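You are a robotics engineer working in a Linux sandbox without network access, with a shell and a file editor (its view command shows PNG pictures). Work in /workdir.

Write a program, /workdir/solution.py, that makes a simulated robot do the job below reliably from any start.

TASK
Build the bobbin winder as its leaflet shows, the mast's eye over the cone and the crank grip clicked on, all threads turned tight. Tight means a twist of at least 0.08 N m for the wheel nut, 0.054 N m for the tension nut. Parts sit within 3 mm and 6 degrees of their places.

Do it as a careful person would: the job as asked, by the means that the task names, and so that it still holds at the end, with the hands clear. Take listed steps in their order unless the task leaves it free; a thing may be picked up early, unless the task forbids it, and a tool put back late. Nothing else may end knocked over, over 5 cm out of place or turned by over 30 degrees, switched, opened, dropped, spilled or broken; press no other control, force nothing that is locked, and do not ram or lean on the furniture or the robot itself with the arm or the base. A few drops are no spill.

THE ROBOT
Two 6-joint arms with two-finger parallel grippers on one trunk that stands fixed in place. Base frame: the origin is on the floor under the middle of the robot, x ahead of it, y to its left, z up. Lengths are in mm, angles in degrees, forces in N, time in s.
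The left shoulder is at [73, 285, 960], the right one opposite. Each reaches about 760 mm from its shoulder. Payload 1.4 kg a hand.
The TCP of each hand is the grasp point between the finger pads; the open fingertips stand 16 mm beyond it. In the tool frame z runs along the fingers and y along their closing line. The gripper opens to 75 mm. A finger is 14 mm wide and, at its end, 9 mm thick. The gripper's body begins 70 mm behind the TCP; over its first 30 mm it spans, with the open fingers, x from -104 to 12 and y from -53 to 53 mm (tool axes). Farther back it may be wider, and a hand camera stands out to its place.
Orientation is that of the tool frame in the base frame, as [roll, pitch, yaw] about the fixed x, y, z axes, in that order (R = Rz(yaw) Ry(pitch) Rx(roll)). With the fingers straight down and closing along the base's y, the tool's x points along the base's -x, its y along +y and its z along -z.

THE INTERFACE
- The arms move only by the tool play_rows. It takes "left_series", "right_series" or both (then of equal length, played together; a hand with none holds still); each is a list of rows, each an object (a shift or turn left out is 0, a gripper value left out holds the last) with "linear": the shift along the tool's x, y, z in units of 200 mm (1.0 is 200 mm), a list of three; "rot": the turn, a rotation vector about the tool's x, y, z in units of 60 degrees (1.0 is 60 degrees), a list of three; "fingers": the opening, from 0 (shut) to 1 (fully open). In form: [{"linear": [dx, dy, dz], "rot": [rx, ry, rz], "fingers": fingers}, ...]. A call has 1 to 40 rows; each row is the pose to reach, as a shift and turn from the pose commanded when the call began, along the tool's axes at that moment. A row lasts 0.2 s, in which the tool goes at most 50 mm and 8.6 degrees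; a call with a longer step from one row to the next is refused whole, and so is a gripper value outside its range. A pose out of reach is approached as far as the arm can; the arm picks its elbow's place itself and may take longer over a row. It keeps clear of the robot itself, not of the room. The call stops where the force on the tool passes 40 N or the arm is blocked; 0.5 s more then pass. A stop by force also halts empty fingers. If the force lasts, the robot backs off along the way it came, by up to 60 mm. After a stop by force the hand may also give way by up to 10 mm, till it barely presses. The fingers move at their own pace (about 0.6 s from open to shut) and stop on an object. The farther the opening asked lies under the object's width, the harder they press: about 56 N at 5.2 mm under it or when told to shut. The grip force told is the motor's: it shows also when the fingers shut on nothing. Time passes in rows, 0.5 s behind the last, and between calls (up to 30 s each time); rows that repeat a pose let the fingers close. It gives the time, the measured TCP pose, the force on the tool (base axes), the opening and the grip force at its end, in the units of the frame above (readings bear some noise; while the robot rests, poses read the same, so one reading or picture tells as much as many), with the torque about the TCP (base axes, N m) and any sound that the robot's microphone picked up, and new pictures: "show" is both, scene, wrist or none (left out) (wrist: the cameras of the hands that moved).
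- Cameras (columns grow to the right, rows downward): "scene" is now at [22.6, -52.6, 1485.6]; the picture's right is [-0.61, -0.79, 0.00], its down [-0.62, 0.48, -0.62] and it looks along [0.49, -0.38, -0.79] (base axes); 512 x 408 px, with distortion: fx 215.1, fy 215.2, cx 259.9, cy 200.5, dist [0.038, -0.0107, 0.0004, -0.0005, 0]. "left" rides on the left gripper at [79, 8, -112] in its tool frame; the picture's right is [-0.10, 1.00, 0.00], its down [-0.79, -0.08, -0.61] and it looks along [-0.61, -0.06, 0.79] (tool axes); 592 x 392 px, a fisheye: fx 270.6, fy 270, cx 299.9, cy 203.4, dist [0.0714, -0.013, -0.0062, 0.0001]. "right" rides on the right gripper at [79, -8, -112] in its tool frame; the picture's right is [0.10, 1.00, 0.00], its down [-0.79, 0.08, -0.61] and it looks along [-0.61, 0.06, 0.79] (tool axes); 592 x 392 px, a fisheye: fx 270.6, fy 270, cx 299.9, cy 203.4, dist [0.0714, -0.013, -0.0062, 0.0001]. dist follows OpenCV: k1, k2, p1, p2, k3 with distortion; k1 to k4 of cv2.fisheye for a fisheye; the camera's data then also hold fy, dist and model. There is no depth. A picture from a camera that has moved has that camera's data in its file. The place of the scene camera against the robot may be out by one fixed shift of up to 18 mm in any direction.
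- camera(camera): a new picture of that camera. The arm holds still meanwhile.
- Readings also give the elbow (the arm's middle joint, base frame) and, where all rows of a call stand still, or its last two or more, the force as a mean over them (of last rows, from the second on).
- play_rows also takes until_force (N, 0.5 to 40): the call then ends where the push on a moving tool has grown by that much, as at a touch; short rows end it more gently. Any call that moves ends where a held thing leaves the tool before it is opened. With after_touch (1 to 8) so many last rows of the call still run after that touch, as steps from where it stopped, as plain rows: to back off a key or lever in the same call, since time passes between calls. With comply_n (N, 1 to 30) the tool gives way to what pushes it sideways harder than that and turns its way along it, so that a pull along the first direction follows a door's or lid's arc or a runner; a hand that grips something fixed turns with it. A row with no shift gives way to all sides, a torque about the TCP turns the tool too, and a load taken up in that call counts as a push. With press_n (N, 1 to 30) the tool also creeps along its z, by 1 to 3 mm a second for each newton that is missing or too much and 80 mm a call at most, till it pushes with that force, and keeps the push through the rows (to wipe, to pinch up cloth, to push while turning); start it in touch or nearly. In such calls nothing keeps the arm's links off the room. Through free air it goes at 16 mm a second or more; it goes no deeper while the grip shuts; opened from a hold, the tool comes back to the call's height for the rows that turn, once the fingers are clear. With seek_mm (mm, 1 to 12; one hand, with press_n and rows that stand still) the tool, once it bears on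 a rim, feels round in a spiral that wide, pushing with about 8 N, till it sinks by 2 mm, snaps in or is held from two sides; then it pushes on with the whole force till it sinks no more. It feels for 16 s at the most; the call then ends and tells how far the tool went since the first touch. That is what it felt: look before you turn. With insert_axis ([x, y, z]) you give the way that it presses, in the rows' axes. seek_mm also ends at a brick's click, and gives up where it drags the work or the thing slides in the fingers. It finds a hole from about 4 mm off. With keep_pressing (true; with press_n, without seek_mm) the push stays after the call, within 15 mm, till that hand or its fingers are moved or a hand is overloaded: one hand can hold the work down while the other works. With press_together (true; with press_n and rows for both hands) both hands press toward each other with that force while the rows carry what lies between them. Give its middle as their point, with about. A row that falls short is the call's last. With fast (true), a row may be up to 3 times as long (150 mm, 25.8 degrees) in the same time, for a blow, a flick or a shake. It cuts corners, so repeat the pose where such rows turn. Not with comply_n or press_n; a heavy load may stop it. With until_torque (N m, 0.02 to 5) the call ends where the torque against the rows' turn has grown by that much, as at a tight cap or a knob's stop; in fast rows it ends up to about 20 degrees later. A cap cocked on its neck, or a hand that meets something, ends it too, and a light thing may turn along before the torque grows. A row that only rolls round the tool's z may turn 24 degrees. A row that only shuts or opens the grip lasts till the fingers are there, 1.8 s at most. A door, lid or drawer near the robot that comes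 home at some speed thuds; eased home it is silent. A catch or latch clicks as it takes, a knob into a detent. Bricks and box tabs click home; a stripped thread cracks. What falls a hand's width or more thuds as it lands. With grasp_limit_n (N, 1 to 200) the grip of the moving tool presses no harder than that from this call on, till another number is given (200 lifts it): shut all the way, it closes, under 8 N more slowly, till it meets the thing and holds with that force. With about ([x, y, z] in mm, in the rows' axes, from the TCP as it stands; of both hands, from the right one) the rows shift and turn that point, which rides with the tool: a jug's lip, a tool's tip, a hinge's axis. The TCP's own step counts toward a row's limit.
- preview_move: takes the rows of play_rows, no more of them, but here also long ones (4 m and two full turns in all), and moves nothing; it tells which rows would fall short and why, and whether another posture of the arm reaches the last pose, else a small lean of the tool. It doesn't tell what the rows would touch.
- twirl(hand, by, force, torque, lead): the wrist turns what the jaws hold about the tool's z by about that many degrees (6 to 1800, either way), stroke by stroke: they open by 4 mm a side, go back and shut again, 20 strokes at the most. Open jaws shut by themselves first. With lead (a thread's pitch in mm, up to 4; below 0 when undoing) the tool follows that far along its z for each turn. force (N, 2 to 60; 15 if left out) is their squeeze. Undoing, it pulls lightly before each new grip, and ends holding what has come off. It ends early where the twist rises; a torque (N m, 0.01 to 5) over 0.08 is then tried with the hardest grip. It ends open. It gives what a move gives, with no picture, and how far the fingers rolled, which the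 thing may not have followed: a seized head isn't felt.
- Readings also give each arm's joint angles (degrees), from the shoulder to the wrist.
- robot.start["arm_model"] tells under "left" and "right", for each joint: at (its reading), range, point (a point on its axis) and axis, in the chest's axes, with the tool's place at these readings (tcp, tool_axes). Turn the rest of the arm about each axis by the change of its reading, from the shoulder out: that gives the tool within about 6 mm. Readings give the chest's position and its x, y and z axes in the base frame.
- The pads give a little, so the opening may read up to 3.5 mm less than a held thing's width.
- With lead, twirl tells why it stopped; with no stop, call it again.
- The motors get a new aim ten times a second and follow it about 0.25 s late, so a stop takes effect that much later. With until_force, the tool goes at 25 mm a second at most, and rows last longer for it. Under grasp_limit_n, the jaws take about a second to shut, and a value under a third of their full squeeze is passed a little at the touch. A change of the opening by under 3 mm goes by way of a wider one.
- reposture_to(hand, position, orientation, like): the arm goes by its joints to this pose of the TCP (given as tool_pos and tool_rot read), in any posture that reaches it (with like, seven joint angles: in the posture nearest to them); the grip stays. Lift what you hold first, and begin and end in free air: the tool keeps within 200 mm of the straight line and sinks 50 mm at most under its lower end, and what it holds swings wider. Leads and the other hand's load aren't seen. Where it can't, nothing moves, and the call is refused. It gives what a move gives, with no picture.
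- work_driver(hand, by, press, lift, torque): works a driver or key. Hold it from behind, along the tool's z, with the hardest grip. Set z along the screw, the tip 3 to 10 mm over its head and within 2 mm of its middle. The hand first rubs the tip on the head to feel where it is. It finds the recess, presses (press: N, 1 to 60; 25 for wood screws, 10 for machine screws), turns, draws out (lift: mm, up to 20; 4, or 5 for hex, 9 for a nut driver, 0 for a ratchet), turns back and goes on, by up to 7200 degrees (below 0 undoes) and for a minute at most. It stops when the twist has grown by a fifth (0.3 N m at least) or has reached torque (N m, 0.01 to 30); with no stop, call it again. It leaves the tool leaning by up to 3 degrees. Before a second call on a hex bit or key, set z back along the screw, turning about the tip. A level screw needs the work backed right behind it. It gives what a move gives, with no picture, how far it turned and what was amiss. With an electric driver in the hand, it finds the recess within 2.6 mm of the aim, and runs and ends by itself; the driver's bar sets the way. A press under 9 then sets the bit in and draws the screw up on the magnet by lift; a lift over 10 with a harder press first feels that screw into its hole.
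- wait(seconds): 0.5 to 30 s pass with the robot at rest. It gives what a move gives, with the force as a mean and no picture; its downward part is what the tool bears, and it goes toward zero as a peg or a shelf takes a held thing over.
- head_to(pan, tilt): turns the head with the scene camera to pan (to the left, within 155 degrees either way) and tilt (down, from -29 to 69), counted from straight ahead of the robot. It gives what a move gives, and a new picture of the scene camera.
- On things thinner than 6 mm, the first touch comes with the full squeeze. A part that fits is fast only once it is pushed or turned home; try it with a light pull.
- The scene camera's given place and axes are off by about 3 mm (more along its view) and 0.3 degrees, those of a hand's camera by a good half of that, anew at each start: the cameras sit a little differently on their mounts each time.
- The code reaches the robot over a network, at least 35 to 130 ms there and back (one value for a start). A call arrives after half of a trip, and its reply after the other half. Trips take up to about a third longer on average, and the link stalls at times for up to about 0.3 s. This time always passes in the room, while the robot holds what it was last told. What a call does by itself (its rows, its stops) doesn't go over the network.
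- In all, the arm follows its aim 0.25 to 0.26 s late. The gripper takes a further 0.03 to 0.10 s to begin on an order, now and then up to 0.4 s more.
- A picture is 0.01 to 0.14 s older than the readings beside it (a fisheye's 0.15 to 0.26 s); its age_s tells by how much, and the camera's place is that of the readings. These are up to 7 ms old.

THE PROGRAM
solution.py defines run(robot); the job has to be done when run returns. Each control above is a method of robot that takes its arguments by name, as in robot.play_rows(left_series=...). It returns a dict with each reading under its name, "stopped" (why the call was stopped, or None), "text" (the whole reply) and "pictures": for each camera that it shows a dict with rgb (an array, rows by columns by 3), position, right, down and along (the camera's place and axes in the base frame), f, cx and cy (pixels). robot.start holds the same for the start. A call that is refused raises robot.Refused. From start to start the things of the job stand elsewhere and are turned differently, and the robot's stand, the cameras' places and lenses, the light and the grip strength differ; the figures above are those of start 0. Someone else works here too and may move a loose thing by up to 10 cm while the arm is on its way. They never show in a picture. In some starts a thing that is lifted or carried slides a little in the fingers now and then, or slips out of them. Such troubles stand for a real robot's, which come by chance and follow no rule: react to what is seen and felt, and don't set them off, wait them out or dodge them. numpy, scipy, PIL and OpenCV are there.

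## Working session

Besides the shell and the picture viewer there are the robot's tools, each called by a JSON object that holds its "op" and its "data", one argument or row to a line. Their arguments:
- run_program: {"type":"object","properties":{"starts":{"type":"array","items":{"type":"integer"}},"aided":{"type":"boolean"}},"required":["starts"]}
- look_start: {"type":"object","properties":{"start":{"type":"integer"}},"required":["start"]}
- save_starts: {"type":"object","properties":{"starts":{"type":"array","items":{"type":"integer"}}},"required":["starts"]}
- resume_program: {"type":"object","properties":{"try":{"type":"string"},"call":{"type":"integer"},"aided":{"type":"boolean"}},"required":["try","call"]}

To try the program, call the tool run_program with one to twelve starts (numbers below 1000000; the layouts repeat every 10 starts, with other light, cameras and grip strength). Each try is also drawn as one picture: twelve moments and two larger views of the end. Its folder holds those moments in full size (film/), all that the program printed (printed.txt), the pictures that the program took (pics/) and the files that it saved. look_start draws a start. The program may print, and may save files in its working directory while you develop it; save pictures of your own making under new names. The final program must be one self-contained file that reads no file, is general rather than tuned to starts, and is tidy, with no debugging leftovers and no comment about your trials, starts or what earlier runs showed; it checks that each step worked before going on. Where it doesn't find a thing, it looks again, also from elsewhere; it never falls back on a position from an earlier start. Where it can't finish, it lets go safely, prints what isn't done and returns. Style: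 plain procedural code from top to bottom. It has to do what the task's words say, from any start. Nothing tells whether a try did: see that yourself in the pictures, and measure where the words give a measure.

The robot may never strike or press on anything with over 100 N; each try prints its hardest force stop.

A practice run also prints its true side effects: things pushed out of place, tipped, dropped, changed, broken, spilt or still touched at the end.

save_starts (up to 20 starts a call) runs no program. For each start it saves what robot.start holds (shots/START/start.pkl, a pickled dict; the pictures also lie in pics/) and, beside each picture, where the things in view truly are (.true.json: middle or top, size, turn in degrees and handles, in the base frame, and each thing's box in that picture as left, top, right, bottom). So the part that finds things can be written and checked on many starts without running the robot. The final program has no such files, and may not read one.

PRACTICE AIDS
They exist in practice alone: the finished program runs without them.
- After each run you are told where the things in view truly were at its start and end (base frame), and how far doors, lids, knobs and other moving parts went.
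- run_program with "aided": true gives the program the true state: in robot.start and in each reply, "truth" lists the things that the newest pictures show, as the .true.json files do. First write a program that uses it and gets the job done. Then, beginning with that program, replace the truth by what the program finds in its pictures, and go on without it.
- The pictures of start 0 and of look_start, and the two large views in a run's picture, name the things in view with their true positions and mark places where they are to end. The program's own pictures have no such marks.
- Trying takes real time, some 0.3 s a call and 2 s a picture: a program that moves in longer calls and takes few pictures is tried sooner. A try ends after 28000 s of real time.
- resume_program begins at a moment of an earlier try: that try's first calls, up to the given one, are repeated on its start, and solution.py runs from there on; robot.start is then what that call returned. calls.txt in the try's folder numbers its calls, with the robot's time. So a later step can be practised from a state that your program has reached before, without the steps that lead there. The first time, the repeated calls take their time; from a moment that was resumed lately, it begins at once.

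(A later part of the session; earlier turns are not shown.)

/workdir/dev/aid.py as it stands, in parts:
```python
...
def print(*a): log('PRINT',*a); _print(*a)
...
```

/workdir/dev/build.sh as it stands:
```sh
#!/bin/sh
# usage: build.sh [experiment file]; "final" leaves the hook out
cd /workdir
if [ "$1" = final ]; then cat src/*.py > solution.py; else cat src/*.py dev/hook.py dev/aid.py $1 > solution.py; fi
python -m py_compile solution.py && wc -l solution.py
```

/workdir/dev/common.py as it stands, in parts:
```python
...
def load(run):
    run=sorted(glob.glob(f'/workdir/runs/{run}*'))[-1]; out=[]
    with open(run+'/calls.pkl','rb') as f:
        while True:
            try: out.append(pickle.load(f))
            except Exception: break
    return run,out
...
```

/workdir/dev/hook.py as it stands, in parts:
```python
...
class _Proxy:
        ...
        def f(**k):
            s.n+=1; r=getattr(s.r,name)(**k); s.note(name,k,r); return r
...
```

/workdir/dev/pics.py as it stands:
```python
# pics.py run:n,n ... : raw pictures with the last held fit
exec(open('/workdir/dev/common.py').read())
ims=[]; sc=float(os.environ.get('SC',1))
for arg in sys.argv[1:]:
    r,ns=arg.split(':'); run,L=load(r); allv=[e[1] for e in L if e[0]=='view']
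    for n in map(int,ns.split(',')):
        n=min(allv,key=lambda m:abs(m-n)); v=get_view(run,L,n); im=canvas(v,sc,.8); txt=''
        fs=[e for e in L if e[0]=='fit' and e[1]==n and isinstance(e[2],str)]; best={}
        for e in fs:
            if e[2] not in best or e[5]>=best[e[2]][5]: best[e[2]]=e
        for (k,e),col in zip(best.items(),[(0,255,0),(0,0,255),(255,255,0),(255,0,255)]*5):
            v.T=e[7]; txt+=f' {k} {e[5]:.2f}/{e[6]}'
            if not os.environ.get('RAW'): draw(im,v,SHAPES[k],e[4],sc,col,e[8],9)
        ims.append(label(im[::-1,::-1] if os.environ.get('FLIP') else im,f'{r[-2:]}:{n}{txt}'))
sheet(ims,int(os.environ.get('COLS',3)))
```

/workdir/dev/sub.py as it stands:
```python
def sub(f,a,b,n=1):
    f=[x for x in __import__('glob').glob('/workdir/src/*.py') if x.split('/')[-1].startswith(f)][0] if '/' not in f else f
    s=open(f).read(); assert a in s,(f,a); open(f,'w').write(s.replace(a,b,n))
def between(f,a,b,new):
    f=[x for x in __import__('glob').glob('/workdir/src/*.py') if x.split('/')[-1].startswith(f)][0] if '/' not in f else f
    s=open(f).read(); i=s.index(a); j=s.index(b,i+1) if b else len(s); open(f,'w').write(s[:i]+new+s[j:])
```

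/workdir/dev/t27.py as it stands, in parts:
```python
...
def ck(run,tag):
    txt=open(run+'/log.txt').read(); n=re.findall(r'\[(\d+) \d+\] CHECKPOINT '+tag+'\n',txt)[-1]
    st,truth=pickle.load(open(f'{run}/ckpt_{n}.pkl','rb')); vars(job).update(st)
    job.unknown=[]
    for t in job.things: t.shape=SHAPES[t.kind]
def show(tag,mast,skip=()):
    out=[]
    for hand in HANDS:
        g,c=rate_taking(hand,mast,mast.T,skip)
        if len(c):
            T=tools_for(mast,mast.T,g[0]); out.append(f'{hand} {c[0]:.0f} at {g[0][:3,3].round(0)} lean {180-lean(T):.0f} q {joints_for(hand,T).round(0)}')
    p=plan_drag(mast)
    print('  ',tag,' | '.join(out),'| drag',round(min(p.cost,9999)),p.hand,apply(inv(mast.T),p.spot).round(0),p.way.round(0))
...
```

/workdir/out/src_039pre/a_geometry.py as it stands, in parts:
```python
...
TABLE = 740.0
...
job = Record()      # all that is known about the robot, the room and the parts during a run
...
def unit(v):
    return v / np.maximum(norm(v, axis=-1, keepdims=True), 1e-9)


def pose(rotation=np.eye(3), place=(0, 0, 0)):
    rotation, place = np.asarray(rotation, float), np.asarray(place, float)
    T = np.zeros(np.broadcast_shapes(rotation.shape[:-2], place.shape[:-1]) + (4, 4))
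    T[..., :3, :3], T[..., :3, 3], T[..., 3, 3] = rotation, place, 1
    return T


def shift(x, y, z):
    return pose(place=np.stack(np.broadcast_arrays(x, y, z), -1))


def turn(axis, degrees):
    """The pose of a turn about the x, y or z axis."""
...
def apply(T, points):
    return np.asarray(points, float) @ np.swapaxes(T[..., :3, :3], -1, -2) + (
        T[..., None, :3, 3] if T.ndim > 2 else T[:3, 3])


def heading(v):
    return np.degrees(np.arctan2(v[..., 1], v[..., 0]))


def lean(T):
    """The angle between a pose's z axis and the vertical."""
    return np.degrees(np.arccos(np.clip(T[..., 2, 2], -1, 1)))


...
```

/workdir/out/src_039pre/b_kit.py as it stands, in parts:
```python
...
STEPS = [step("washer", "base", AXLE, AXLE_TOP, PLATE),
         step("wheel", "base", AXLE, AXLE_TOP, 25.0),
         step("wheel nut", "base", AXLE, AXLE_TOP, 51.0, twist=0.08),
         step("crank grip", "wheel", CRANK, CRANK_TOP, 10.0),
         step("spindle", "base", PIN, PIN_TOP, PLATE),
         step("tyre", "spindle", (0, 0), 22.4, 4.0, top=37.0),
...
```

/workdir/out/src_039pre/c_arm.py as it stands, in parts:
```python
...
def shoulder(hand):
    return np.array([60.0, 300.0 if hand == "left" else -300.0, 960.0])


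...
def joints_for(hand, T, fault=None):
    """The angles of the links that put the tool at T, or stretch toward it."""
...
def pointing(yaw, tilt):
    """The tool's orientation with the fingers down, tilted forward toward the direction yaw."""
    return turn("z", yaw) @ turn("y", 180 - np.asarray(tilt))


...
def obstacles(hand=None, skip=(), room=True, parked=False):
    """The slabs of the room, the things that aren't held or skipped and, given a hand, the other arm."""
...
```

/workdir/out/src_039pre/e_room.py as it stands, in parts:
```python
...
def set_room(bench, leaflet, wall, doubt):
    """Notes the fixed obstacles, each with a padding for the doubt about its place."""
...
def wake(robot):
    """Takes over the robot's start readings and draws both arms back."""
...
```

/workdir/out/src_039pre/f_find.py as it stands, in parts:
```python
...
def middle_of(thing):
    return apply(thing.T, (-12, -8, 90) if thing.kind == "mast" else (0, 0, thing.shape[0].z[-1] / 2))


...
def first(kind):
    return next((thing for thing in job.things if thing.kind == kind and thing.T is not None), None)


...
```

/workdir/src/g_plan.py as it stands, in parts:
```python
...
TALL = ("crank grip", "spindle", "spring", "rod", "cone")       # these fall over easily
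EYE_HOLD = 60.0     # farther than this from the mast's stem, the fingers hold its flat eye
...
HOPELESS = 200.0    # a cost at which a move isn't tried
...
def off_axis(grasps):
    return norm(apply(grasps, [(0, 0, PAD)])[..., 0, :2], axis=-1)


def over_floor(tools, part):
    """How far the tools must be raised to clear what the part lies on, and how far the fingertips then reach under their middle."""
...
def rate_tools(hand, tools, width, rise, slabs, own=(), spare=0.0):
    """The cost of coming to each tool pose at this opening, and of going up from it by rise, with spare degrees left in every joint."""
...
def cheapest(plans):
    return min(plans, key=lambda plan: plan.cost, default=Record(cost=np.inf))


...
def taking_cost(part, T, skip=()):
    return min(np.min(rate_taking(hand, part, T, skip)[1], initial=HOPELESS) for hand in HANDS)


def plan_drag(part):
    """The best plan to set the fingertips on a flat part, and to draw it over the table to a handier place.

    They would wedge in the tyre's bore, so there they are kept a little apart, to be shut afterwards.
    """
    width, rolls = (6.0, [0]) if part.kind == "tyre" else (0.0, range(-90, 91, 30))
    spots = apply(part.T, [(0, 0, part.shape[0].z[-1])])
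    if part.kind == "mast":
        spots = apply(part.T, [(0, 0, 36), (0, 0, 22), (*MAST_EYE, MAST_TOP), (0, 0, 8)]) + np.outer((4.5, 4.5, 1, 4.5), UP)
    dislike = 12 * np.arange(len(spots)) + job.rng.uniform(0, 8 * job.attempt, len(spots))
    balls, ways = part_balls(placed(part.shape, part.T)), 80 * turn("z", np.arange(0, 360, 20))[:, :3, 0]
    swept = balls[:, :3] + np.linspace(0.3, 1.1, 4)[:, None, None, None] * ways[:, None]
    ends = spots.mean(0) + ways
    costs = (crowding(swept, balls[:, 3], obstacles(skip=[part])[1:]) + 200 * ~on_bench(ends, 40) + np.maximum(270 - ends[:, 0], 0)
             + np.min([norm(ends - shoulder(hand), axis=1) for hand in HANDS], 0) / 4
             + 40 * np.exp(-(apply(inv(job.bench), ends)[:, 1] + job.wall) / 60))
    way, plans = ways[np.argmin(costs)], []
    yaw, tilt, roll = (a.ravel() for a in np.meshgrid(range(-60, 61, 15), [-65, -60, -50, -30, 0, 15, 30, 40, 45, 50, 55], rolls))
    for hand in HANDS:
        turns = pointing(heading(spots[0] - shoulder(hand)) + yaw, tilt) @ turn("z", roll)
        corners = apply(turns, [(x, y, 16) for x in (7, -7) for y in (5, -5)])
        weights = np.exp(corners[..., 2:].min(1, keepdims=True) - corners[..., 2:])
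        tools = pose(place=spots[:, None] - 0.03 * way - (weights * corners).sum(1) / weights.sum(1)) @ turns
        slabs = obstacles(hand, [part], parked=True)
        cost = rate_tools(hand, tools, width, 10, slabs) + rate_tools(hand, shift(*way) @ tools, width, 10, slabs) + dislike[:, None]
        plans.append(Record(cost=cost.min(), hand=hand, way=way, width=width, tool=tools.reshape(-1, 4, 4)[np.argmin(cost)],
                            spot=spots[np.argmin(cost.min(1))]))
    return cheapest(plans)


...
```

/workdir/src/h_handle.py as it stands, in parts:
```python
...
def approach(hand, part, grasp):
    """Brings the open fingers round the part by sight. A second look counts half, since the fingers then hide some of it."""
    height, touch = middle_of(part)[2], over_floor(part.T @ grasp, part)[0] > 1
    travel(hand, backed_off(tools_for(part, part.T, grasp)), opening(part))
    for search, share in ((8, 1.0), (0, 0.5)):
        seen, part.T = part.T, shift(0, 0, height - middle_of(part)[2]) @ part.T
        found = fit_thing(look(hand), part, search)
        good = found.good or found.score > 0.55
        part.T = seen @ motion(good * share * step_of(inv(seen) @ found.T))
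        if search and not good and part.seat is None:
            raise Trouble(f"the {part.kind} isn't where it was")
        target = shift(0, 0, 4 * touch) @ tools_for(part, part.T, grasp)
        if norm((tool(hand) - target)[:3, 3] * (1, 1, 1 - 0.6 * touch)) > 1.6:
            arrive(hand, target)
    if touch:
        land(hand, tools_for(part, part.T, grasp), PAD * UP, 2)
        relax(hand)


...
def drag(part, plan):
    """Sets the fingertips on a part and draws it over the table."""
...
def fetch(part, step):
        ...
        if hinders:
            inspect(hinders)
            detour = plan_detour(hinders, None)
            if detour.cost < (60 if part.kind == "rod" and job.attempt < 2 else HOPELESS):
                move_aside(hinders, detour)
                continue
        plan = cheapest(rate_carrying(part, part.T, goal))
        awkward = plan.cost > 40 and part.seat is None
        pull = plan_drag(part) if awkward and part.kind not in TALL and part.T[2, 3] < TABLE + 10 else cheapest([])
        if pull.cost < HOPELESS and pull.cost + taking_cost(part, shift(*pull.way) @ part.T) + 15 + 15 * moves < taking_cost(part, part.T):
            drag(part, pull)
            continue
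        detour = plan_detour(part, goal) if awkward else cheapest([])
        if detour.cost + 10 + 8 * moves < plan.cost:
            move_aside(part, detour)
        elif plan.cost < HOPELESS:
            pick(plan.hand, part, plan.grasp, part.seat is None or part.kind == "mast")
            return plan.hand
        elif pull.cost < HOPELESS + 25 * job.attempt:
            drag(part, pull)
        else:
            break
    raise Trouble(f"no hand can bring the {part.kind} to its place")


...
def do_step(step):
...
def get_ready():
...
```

```bash
cd /workdir; python dev/t30.py; cat > dev/t33.py <<'E'
__name__='x'; exec(open('/workdir/dev/t27.py').read())
run,L=load('038_start171'); ck(run,'tyre'); job.attempt=1; set_room(job.bench,job.leaflet,job.wall,6.0)
b=first('bobbin'); f=max([e for e in L if e[0]=='fit' and 383<=e[1]<=403 and isinstance(e[2],str) and e[2]=='bobbin'],key=lambda e:e[5]); b.T=f[4]
spot=apply(b.T,(0,0,12)); hand='left'
yaw,tilt,roll=(a.ravel() for a in np.meshgrid(range(-90,91,15),[-70,-65,-60,-55,-50,-45,-40],range(-180,180,30)))
turns=pointing(heading(spot-shoulder(hand))+yaw,tilt)@turn('z',roll); corners=apply(turns,[(x,y,16) for x in (7,-7) for y in (5,-5)]); w=np.exp(corners[...,2:].min(1,keepdims=True)-corners[...,2:])
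tools=pose(place=spot-(w*corners).sum(1)/w.sum(1))@turns; sl=obstacles(hand,[b],parked=True); c=rate_tools(hand,tools,0,10,sl); c2=rate_tools(hand,shift(80,0,0)@tools,0,10,sl);c3=rate_tools(hand,shift(40,0,0)@tools,0,10,sl)
for k in np.argsort(c)[:10]: print(hand,round(min(c[k],1e5)),round(min(c2[k],1e5)),round(min(c3[k],1e5)),yaw[k],tilt[k],roll[k],joints_for(hand,tools[k]).round(0))
E
python dev/t33.py
```

```text
[145.51 265.56 740.81] 0.8214287362177488
left 193 180 60 90 [  2.  52. 124.  64.   2.  89.]
left 199 180 60 -90 [-18.  53. 121.  66. -16. -81.]
left 212 190 60 -90 [-12.  53. 122.  65. -19. -79.]
left 214 170 60 90 [ -4.  53. 123.  65.   5.  87.]
left 261 200 60 -90 [ -5.  52. 123.  63. -22. -77.]
left 268 160 60 90 [-11.  53. 122.  66.   8.  85.]
right 1215 140 60 60 [66. 79. 43. 32. 57. -1.]
right 1269 150 50 -180 [ 65.  86.  33.  55.  50. -98.]
right 1663 140 45 135 [ 67.  79.  42.  43.  43. -68.]
right 1709 140 40 135 [ 68.  79.  38.  48.  38. -68.]
right 1720 140 60 75 [ 66.  82.  37.  35.  57. -14.]
right 1723 140 45 120 [ 67.  81.  37.  46.  43. -53.]
left [1643.4  2359.57 3412.36]
right [3287.04 3458.67 4121.57]
left 125 100000 100000 45 -65 90 [ -3.  57. 119.  67. -23. -79.]
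left 196 100000 100000 30 -65 -90 [  7.  57. 121.  68.  -1.  90.]
left 204 100000 100000 15 -60 -90 [ -2.  53. 123.  65.   4.  87.]
left 207 100000 100000 30 -60 90 [-13.  53. 122.  65. -19. -80.]
left 282 100000 100000 0 -60 -90 [-12.  53. 122.  66.   8.  85.]
left 283 100000 100000 45 -60 90 [ -3.  52. 123.  63. -23. -76.]
left 392 100000 100000 30 -60 -90 [  7.  52. 126.  63.  -1.  90.]
left 398 100000 100000 15 -60 90 [-23.  53. 121.  66. -14. -83.]
left 401 100000 53 30 -50 0 [ -3.  51. 125.  54.  -9.   7.]
left 433 100000 100000 60 -65 120 [   6.   50.  126.   66.  -28. -106.]
```

```bash
cd /workdir; cat > /tmp/e.py <<'E'
exec(open('dev/sub.py').read())
sub('g','def plan_drag(part):','def plan_drag(part, length):')
sub('g','80 * turn("z", np.arange(0, 360, 20))','length * turn("z", np.arange(0, 360, 20))')
sub('g','spots[:, None] - 0.03 * way - ','spots[:, None] - 2.4 * unit(way) - ')
sub('h','''        pull = plan_drag(part) if awkward and part.kind not in TALL and part.T[2, 3] < TABLE + 10 else cheapest([])
''','''        flat = awkward and part.kind not in TALL and part.T[2, 3] < TABLE + 10
        pull = plan_drag(part, 80) if flat else cheapest([])
''')
sub('h','''        elif pull.cost < HOPELESS + 25 * job.attempt:
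            drag(part, pull)
        else:
            break
''','''        else:
            pull = plan_drag(part, 22) if flat and pull.cost > HOPELESS else pull
            if pull.cost > HOPELESS + 25 * job.attempt:
                break
            drag(part, pull)
''')
sub('h','''    height, touch = middle_of(part)[2], over_floor(part.T @ grasp, part)[0] > 1
''','''    height, touch = middle_of(part)[2], over_floor(part.T @ grasp, part)[0] > 1 and off_axis(grasp) < EYE_HOLD
''')
sub('dev/t27.py','plan_drag(mast)','plan_drag(mast,80)')
E
python /tmp/e.py
cat > dev/t32.py <<'E'
__name__='x'; exec(open('/workdir/dev/t27.py').read())
run,L=load('038_start171'); ck(run,'tyre'); job.attempt=1; set_room(job.bench,job.leaflet,job.wall,6.0)
b=first('bobbin'); f=max([e for e in L if e[0]=='fit' and 383<=e[1]<=403 and isinstance(e[2],str) and e[2]=='bobbin'],key=lambda e:e[5]); b.T=f[4]; print(b.T[:3,3],f[5])
for k in range(4):
  for l in (80,22):
    t=time.time(); p=plan_drag(b,l); print(l,time.time()-t,p.hand,p.cost,p.way,joints_for(p.hand,p.tool).round(0),180-lean(p.tool),taking_cost(b,shift(*p.way)@b.T),taking_cost(b,b.T))
  b.T=shift(*0.85*p.way)@b.T
run='/workdir/runs/038_start175'; ck(run,'cone'); job.attempt=0; set_room(job.bench,job.leaflet,job.wall,7.0); m=first('mast'); show('175',m)
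for l in (80,22): p=plan_drag(m,l); print(l,p.cost,p.hand,p.way,apply(inv(m.T),p.spot))
E
python dev/t32.py; cat dev/x_mast.py; RAW=1 SC=0.75 COLS=3 python dev/pics.py 038_start175:815,818,821,825,839,844
```

```text
[145.51 265.56 740.81] 0.8214287362177488
80 0.6396965980529785 left 707.8211432975104 [80.  0.  0.] [ -3.  51. 125.  54.  -9.   7.] 50.0 3.6823022002927486 200.0
22 0.4040029048919678 left 328.21052621690177 [22.  0.  0.] [ -2.  53. 124.  65.   4.  87.] 59.999999999999986 200.0 200.0
80 0.4021189212799072 left 196.0597915854967 [80.  0.  0.] [ 16.  46. 131.  54.  -8.  67.] 50.0 3.7246453917885436 200.0
22 0.41098856925964355 left 25.593854904674977 [22.  0.  0.] [  0.  44. 128.  59.   2.  87.] 50.0 6.220634728305137 200.0
80 0.5156657695770264 left 8.217673262117316 [80.  0.  0.] [ -9.  35. 133.  44.  -4.   7.] 30.0 3.7896994070078724 10.561456358805025
22 0.4319629669189453 left 5.713454567883418 [22.  0.  0.] [ -9.  35. 133.  44.  -4.   7.] 30.0 3.697715173675064 10.561456358805025
80 0.3841533660888672 left 6.499365782682434 [75.18 27.36  0.  ] [ -7.  37. 128.  46.  -5.   7.] 30.0 3.7897144441067225 3.698092235603505
22 0.4655914306640625 left 0.22065451439866435 [22.  0.  0.] [-14.  37. 127.  47.  -1.  -0.] 30.0 3.6823774129674556 3.698092235603505
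   175  | drag 26 left [-55. -39. 155.] [-61.  51.   0.]
80 26.344055898892464 left [-61.28  51.42   0.  ] [-54.79 -38.98 155.47]
22 25.956276012940137 left [ 3.82 21.67  0.  ] [-54.79 -38.98 155.47]
def main(robot):
    wake(robot); get_ready()
    for st in STEPS[11:]: do_step(st)
```

View /workdir/out/a.png

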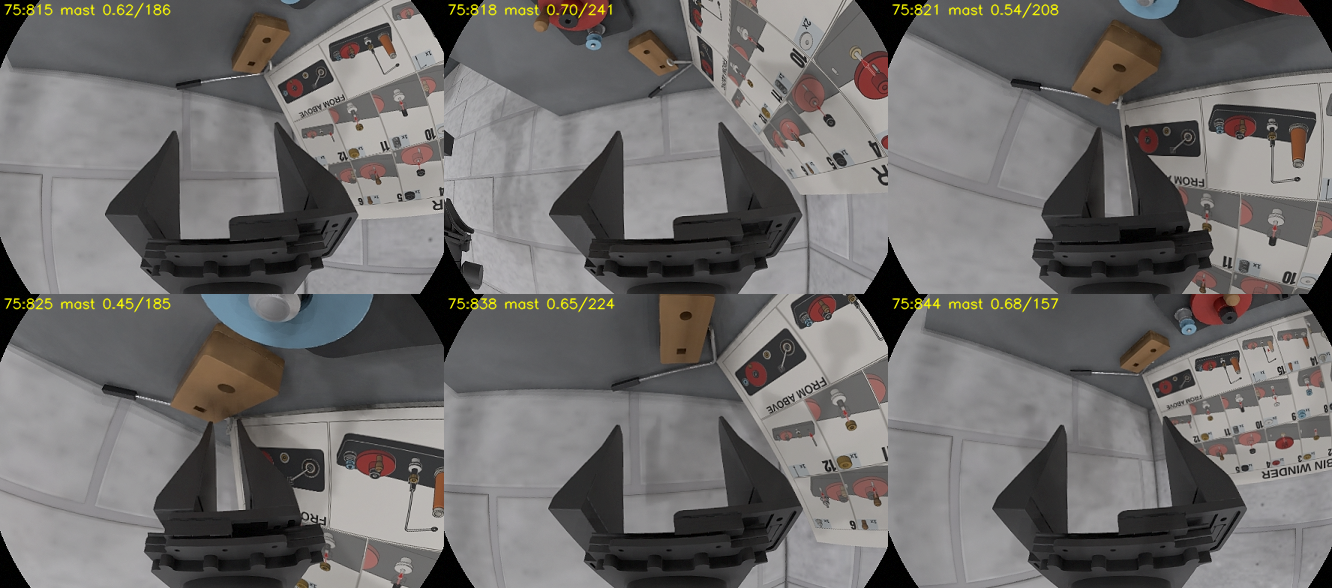

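```bash
cd /workdir; cat > dev/x_59.py <<'E'
def main(robot):
    wake(robot); get_ready()
    t=first('tyre')
    if abs(first('mast').T[0,3]-750)<40:
        for st in STEPS[4:6]: do_step(st)
    for st in STEPS[11:]: do_step(st)
E
dev/build.sh dev/x_59.py
```

```text
2869 solution.py
```

{"op": "run_program", "data": {
  "starts": [205,215,225,235,209,219],
  "aided": true
}}

```text
start 205: the program ran to its end; ended at 633 s after 309 calls; force stops 0; side effects: none; picture: runs/039_start205/film.png
truly, at the start (base frame, mm): winder base middle [486.0, 178.0, 772.0], turned -45.0 degrees; thrust washer middle [280.0, 213.0, 755.0], turned -74.0 degrees; drive wheel middle [529.0, -59.0, 753.0], turned -41.0 degrees; winder spindle middle [549.0, 242.0, 758.0], turned -138.0 degrees; rubber tyre middle [686.0, -59.0, 744.0], turned -55.0 degrees; plastic bobbin middle [629.0, -114.0, 746.0], turned 37.0 degrees; tension disc middle [297.0, 156.0, 755.0], turned -74.0 degrees; tension disc middle [314.0, 98.0, 755.0], turned -74.0 degrees; tension spring middle [470.0, 10.0, 748.0], turned -104.0 degrees; cone rod middle [652.0, 85.0, 788.0], turned -30.0 degrees; cone seat middle [257.0, 35.0, 754.0], turned 23.0 degrees; winding cone middle [518.0, -224.0, 788.0], turned -180.0 degrees; thread mast middle [716.0, 6.0, 759.0], turned -5.0 degrees; wheel nut middle [377.0, 33.0, 745.0], turned 78.0 degrees; crank grip middle [333.0, -16.0, 757.0], turned -59.0 degrees; tension nut middle [506.0, 44.0, 745.0], turned -64.0 degrees
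truly, at the end (base frame, mm): winder base middle [486.0, 178.0, 772.0], turned -45.0 degrees; thrust washer middle [280.0, 213.0, 755.0], turned -74.0 degrees; drive wheel middle [529.0, -59.0, 753.0], turned -41.0 degrees; winder spindle middle [562.0, 102.0, 779.0], turned -127.0 degrees; rubber tyre middle [706.0, -56.0, 744.0], turned -144.0 degrees; plastic bobbin middle [629.0, -114.0, 746.0], turned 37.0 degrees; tension disc middle [297.0, 156.0, 755.0], turned -74.0 degrees; tension disc middle [314.0, 98.0, 755.0], turned -74.0 degrees; tension spring middle [470.0, 10.0, 748.0], turned -104.0 degrees; cone rod middle [652.0, 85.0, 788.0], turned -30.0 degrees; cone seat middle [257.0, 35.0, 754.0], turned 23.0 degrees; winding cone middle [518.0, -224.0, 788.0], turned -180.0 degrees; thread mast middle [716.0, 6.0, 759.0], turned -5.0 degrees; wheel nut middle [377.0, 33.0, 745.0], turned 78.0 degrees; crank grip middle [333.0, -16.0, 757.0], turned -59.0 degrees; tension nut middle [506.0, 44.0, 745.0], turned -64.0 degrees
Trying the tyre again: no hand can bring the tyre to its place
Trying the tyre again: the fingers missed the tyre
Trying the tyre again: no hand can bring the tyre to its place
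Trying the tyre again: no hand can bring the tyre to its place
Trying the tyre again: no hand can bring the tyre to its place
Trying the tyre again: no hand can bring the tyre to its place
Trying the tyre again: no hand can bring the tyre to its place
Trying the tyre again: no hand can bring the tyre to its place
Trying the tyre again: no hand can bring the tyre to its place
Trying the tyre again: no hand can bring the tyre to its place
Trying the tyre again: no hand can bring the tyre to its place
Trying the tyre again: no hand can bring the tyre to its place
Trying the tyre again: no hand can bring the tyre to its place
Trying the tyre again: no hand can bring the tyre to its place
globals().get('main') or _run)(p)
         ~~~~~~~~~~~~~~~~~~~~~~~~~~~~~~~^^^
  File "solution.py", line 2868, in main
    for st in STEPS[4:6]: do_step(st)
                          ~~~~~~~^^^^
  File "solution.py", line 2791, in g
    r=f(*a,**k)
  File "solution.py", line 2691, in do_step
    raise Trouble(f"the {step.kind} could not be fitted")
<run_path>.Trouble: the tyre could not be fitted

start 215: the program ran to its end; ended at 695 s after 349 calls; force stops 0; side effects: none; picture: runs/039_start215/film.png
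truly, at the start (base frame, mm): winder base middle [486.0, 178.0, 772.0], turned -45.0 degrees; thrust washer middle [280.0, 213.0, 755.0], turned -74.0 degrees; drive wheel middle [529.0, -59.0, 753.0], turned -41.0 degrees; winder spindle middle [549.0, 242.0, 758.0], turned -138.0 degrees; rubber tyre middle [686.0, -59.0, 744.0], turned -55.0 degrees; plastic bobbin middle [629.0, -114.0, 746.0], turned 37.0 degrees; tension disc middle [297.0, 156.0, 755.0], turned -74.0 degrees; tension disc middle [314.0, 98.0, 755.0], turned -74.0 degrees; tension spring middle [470.0, 10.0, 748.0], turned -104.0 degrees; cone rod middle [652.0, 85.0, 788.0], turned -30.0 degrees; cone seat middle [257.0, 35.0, 754.0], turned 22.0 degrees; winding cone middle [518.0, -224.0, 788.0], turned -180.0 degrees; thread mast middle [716.0, 6.0, 759.0], turned -5.0 degrees; wheel nut middle [377.0, 33.0, 745.0], turned 78.0 degrees; crank grip middle [333.0, -16.0, 757.0], turned -59.0 degrees; tension nut middle [506.0, 44.0, 745.0], turned -64.0 degrees
truly, at the end (base frame, mm): winder base middle [486.0, 178.0, 772.0], turned -45.0 degrees; thrust washer middle [280.0, 213.0, 755.0], turned -74.0 degrees; drive wheel middle [529.0, -59.0, 753.0], turned -41.0 degrees; winder spindle middle [562.0, 102.0, 779.0], turned -139.0 degrees; rubber tyre middle [700.0, -53.0, 744.0], turned -65.0 degrees; plastic bobbin middle [629.0, -116.0, 746.0], turned 38.0 degrees; tension disc middle [297.0, 156.0, 755.0], turned -74.0 degrees; tension disc middle [314.0, 98.0, 755.0], turned -74.0 degrees; tension spring middle [470.0, 10.0, 748.0], turned -104.0 degrees; cone rod middle [652.0, 85.0, 788.0], turned -30.0 degrees; cone seat middle [257.0, 35.0, 754.0], turned 22.0 degrees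; winding cone middle [518.0, -224.0, 788.0], turned -180.0 degrees; thread mast middle [716.0, 6.0, 759.0], turned -5.0 degrees; wheel nut middle [377.0, 33.0, 745.0], turned 78.0 degrees; crank grip middle [333.0, -16.0, 757.0], turned -59.0 degrees; tension nut middle [506.0, 44.0, 745.0], turned -64.0 degrees
Trying the tyre again: the fingers missed the tyre
Trying the tyre again: no hand can bring the tyre to its place
Trying the tyre again: no hand can bring the tyre to its place
Trying the tyre again: no hand can bring the tyre to its place
Trying the tyre again: no hand can bring the tyre to its place
Trying the tyre again: no hand can bring the tyre to its place
Trying the tyre again: no hand can bring the tyre to its place
Trying the tyre again: no hand can bring the tyre to its place
Trying the tyre again: no hand can bring the tyre to its place
Trying the tyre again: no hand can bring the tyre to its place
Trying the tyre again: no hand can bring the tyre to its place
Trying the tyre again: no hand can bring the tyre to its place
Trying the tyre again: no hand can bring the tyre to its place
Trying the tyre again: no hand can bring the tyre to its place
globals().get('main') or _run)(p)
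         ~~~~~~~~~~~~~~~~~~~~~~~~~~~~~~~^^^
  File "solution.py", line 2868, in main
    for st in STEPS[4:6]: do_step(st)
                          ~~~~~~~^^^^
  File "solution.py", line 2791, in g
    r=f(*a,**k)
  File "solution.py", line 2691, in do_step
    raise Trouble(f"the {step.kind} could not be fitted")
<run_path>.Trouble: the tyre could not be fitted

start 225: the program ran to its end; ended at 850 s after 446 calls; force stops 0; side effects: bw tyre on the floor; picture: runs/039_start225/film.png
truly, at the start (base frame, mm): winder base middle [486.0, 178.0, 772.0], turned -45.0 degrees; thrust washer middle [280.0, 213.0, 755.0], turned -74.0 degrees; drive wheel middle [529.0, -59.0, 753.0], turned -41.0 degrees; winder spindle middle [549.0, 242.0, 758.0], turned -138.0 degrees; rubber tyre middle [686.0, -59.0, 744.0], turned -55.0 degrees; plastic bobbin middle [629.0, -114.0, 746.0], turned 37.0 degrees; tension disc middle [297.0, 156.0, 755.0], turned -74.0 degrees; tension disc middle [314.0, 98.0, 755.0], turned -74.0 degrees; tension spring middle [470.0, 10.0, 748.0], turned -104.0 degrees; cone rod middle [652.0, 85.0, 788.0], turned -30.0 degrees; cone seat middle [257.0, 35.0, 754.0], turned 22.0 degrees; winding cone middle [518.0, -224.0, 788.0], turned -180.0 degrees; thread mast middle [716.0, 6.0, 759.0], turned -5.0 degrees; wheel nut middle [377.0, 33.0, 745.0], turned 78.0 degrees; crank grip middle [333.0, -16.0, 757.0], turned -59.0 degrees; tension nut middle [506.0, 44.0, 745.0], turned -64.0 degrees
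truly, at the end (base frame, mm): winder base middle [486.0, 178.0, 772.0], turned -45.0 degrees; thrust washer middle [280.0, 213.0, 755.0], turned -74.0 degrees; drive wheel middle [441.0, -110.0, 753.0], turned -47.0 degrees; winder spindle middle [563.0, 102.0, 779.0], turned -128.0 degrees; plastic bobbin middle [629.0, -114.0, 746.0], turned 37.0 degrees; tension disc middle [297.0, 156.0, 755.0], turned -74.0 degrees; tension disc middle [314.0, 98.0, 755.0], turned -74.0 degrees; tension spring middle [470.0, 10.0, 748.0], turned -104.0 degrees; cone seat middle [416.0, 242.0, 774.0], turned 64.0 degrees; winding cone middle [416.0, 243.0, 812.0], turned -121.0 degrees; thread mast middle [445.0, 237.0, 824.0], turned -45.0 degrees; wheel nut middle [377.0, 33.0, 745.0], turned 78.0 degrees; crank grip middle [333.0, -16.0, 757.0], turned -59.0 degrees; tension nut middle [506.0, 44.0, 745.0], turned -64.0 degrees; disc board middle [297.0, 156.0, 746.0], turned -74.0 degrees; leaflet middle [674.0, 292.0, 873.0], turned -45.0 degrees
Trying the tyre again: the base isn't where it was
Trying the tyre again: the right arm was stopped: stopped in row 9 (right hand): the held thing left the tool; the commanded pose is now the measured one
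Trying the tyre again: the tyre was not found

start 235: the program ran to its end; ended at 1069 s after 506 calls; force stops 1, the hardest at 40 N; side effects: none; picture: runs/039_start235/film.png
truly, at the start (base frame, mm): winder base middle [486.0, 178.0, 772.0], turned -45.0 degrees; thrust washer middle [280.0, 213.0, 755.0], turned -74.0 degrees; drive wheel middle [529.0, -59.0, 753.0], turned -41.0 degrees; winder spindle middle [549.0, 242.0, 758.0], turned -138.0 degrees; rubber tyre middle [686.0, -59.0, 744.0], turned -55.0 degrees; plastic bobbin middle [629.0, -114.0, 746.0], turned 37.0 degrees; tension disc middle [297.0, 156.0, 755.0], turned -74.0 degrees; tension disc middle [314.0, 98.0, 755.0], turned -74.0 degrees; tension spring middle [470.0, 10.0, 748.0], turned -104.0 degrees; cone rod middle [652.0, 85.0, 788.0], turned -30.0 degrees; cone seat middle [257.0, 35.0, 754.0], turned 22.0 degrees; winding cone middle [518.0, -224.0, 788.0], turned -180.0 degrees; thread mast middle [716.0, 6.0, 759.0], turned -5.0 degrees; wheel nut middle [377.0, 33.0, 745.0], turned 78.0 degrees; crank grip middle [333.0, -16.0, 757.0], turned -59.0 degrees; tension nut middle [506.0, 44.0, 745.0], turned -64.0 degrees
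truly, at the end (base frame, mm): winder base middle [486.0, 178.0, 772.0], turned -45.0 degrees; thrust washer middle [280.0, 213.0, 755.0], turned -74.0 degrees; drive wheel middle [445.0, -110.0, 753.0], turned -27.0 degrees; winder spindle middle [562.0, 101.0, 779.0], turned -116.0 degrees; rubber tyre middle [703.0, -53.0, 744.0], turned -59.0 degrees; plastic bobbin middle [610.0, -123.0, 746.0], turned 42.0 degrees; tension disc middle [297.0, 156.0, 755.0], turned -74.0 degrees; tension disc middle [314.0, 98.0, 755.0], turned -74.0 degrees; tension spring middle [470.0, 10.0, 748.0], turned -104.0 degrees; cone rod middle [652.0, 85.0, 788.0], turned -30.0 degrees; cone seat middle [257.0, 35.0, 754.0], turned 22.0 degrees; winding cone middle [518.0, -224.0, 788.0], turned -180.0 degrees; thread mast middle [716.0, 6.0, 759.0], turned -5.0 degrees; wheel nut middle [377.0, 33.0, 745.0], turned 78.0 degrees; crank grip middle [333.0, -16.0, 757.0], turned -59.0 degrees; tension nut middle [506.0, 44.0, 745.0], turned -64.0 degrees
Trying the spindle again: the spindle has left the hand
Trying the tyre again: the right arm can't reach that far
Trying the tyre again: the right arm can't reach that far
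The right hand didn't get clear: something holds the right arm back
Trying the tyre again: the right arm can't reach that far
The right hand didn't get clear: something holds the right arm back
Trying the tyre again: the fingers missed the tyre
The right hand didn't get clear: something holds the right arm back
Trying the tyre again: the right arm can't reach that far
Trying the tyre again: no hand can bring the tyre to its place
Trying the tyre again: the right arm can't reach that far
Trying the tyre again: the right arm can't reach that far
Trying the tyre again: no hand can bring the tyre to its place
Trying the tyre again: the right arm can't reach that far
Trying the tyre again: no hand can bring the tyre to its place
Trying the tyre again: no hand can bring the tyre to its place
Trying the tyre again: the right arm can't reach that far
Trying the tyre again: the right arm can't reach that far
globals().get('main') or _run)(p)
         ~~~~~~~~~~~~~~~~~~~~~~~~~~~~~~~^^^
  File "solution.py", line 2868, in main
    for st in STEPS[4:6]: do_step(st)
                          ~~~~~~~^^^^
  File "solution.py", line 2791, in g
    r=f(*a,**k)
  File "solution.py", line 2691, in do_step
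    raise Trouble(f"the {step.kind} could not be fitted")
<run_path>.Trouble: the tyre could not be fitted

start 209: the program ran to its end; ended at 549 s after 279 calls; force stops 0; side effects: none; picture: runs/039_start209/film.png
truly, at the start (base frame, mm): winder base middle [563.0, 168.0, 772.0], turned 135.0 degrees; thrust washer middle [337.0, 119.0, 755.0], turned -36.0 degrees; drive wheel middle [642.0, -180.0, 753.0], turned -144.0 degrees; winder spindle middle [519.0, 50.0, 758.0], turned -122.0 degrees; rubber tyre middle [389.0, 216.0, 744.0], turned -160.0 degrees; plastic bobbin middle [544.0, -93.0, 746.0], turned -173.0 degrees; tension disc middle [385.0, 83.0, 755.0], turned -36.0 degrees; tension disc middle [434.0, 48.0, 755.0], turned -36.0 degrees; tension spring middle [612.0, -29.0, 748.0], turned -113.0 degrees; cone rod middle [663.0, 25.0, 789.0], turned -50.0 degrees; cone seat middle [487.0, -10.0, 754.0], turned 117.0 degrees; winding cone middle [489.0, -120.0, 788.0], turned 81.0 degrees; thread mast middle [734.0, -23.0, 765.0], turned 39.0 degrees; wheel nut middle [424.0, 150.0, 745.0], turned -14.0 degrees; crank grip middle [274.0, 219.0, 757.0], turned -55.0 degrees; tension nut middle [325.0, 12.0, 745.0], turned -144.0 degrees
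truly, at the end (base frame, mm): winder base middle [563.0, 168.0, 772.0], turned 135.0 degrees; thrust washer middle [337.0, 119.0, 755.0], turned -36.0 degrees; drive wheel middle [642.0, -180.0, 753.0], turned -144.0 degrees; winder spindle middle [519.0, 50.0, 758.0], turned -122.0 degrees; rubber tyre middle [389.0, 216.0, 744.0], turned -160.0 degrees; plastic bobbin middle [544.0, -93.0, 746.0], turned -173.0 degrees; tension disc middle [385.0, 83.0, 755.0], turned -36.0 degrees; tension disc middle [434.0, 48.0, 755.0], turned -36.0 degrees; tension spring middle [612.0, -29.0, 748.0], turned -113.0 degrees; cone seat middle [634.0, 104.0, 774.0], turned 140.0 degrees; winding cone middle [634.0, 104.0, 812.0], turned 111.0 degrees; thread mast middle [604.0, 109.0, 825.0], turned 133.0 degrees; wheel nut middle [424.0, 150.0, 745.0], turned -14.0 degrees; crank grip middle [274.0, 219.0, 757.0], turned -55.0 degrees; tension nut middle [325.0, 12.0, 745.0], turned -144.0 degrees; leaflet middle [710.0, 257.0, 873.0], turned -45.0 degrees

start 219: the program ran to its end; ended at 685 s after 355 calls; force stops 0; side effects: none; picture: runs/039_start219/film.png
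truly, at the start (base frame, mm): winder base middle [563.0, 168.0, 772.0], turned 135.0 degrees; thrust washer middle [337.0, 119.0, 755.0], turned -36.0 degrees; drive wheel middle [642.0, -180.0, 753.0], turned -144.0 degrees; winder spindle middle [519.0, 50.0, 758.0], turned -122.0 degrees; rubber tyre middle [389.0, 216.0, 744.0], turned -160.0 degrees; plastic bobbin middle [544.0, -93.0, 746.0], turned -173.0 degrees; tension disc middle [385.0, 83.0, 755.0], turned -36.0 degrees; tension disc middle [434.0, 48.0, 755.0], turned -36.0 degrees; tension spring middle [612.0, -29.0, 748.0], turned -113.0 degrees; cone rod middle [663.0, 25.0, 789.0], turned -50.0 degrees; cone seat middle [487.0, -10.0, 754.0], turned 117.0 degrees; winding cone middle [489.0, -120.0, 788.0], turned 81.0 degrees; thread mast middle [734.0, -23.0, 765.0], turned 39.0 degrees; wheel nut middle [424.0, 150.0, 745.0], turned -14.0 degrees; crank grip middle [274.0, 219.0, 757.0], turned -55.0 degrees; tension nut middle [325.0, 12.0, 745.0], turned -144.0 degrees
truly, at the end (base frame, mm): winder base middle [563.0, 168.0, 772.0], turned 135.0 degrees; thrust washer middle [337.0, 119.0, 755.0], turned -36.0 degrees; drive wheel middle [642.0, -180.0, 753.0], turned -144.0 degrees; winder spindle middle [519.0, 50.0, 758.0], turned -122.0 degrees; rubber tyre middle [389.0, 216.0, 744.0], turned -160.0 degrees; plastic bobbin middle [544.0, -93.0, 746.0], turned -173.0 degrees; tension disc middle [385.0, 83.0, 755.0], turned -36.0 degrees; tension disc middle [434.0, 48.0, 755.0], turned -36.0 degrees; tension spring middle [612.0, -29.0, 748.0], turned -113.0 degrees; cone seat middle [634.0, 104.0, 774.0], turned 137.0 degrees; winding cone middle [634.0, 104.0, 812.0],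 turned 111.0 degrees; thread mast middle [604.0, 109.0, 825.0], turned 134.0 degrees; wheel nut middle [424.0, 150.0, 745.0], turned -14.0 degrees; crank grip middle [274.0, 219.0, 757.0], turned -55.0 degrees; tension nut middle [325.0, 12.0, 745.0], turned -144.0 degrees; disc board middle [385.0, 83.0, 746.0], turned -36.0 degrees
Trying the mast again: the right arm can't reach that far
```

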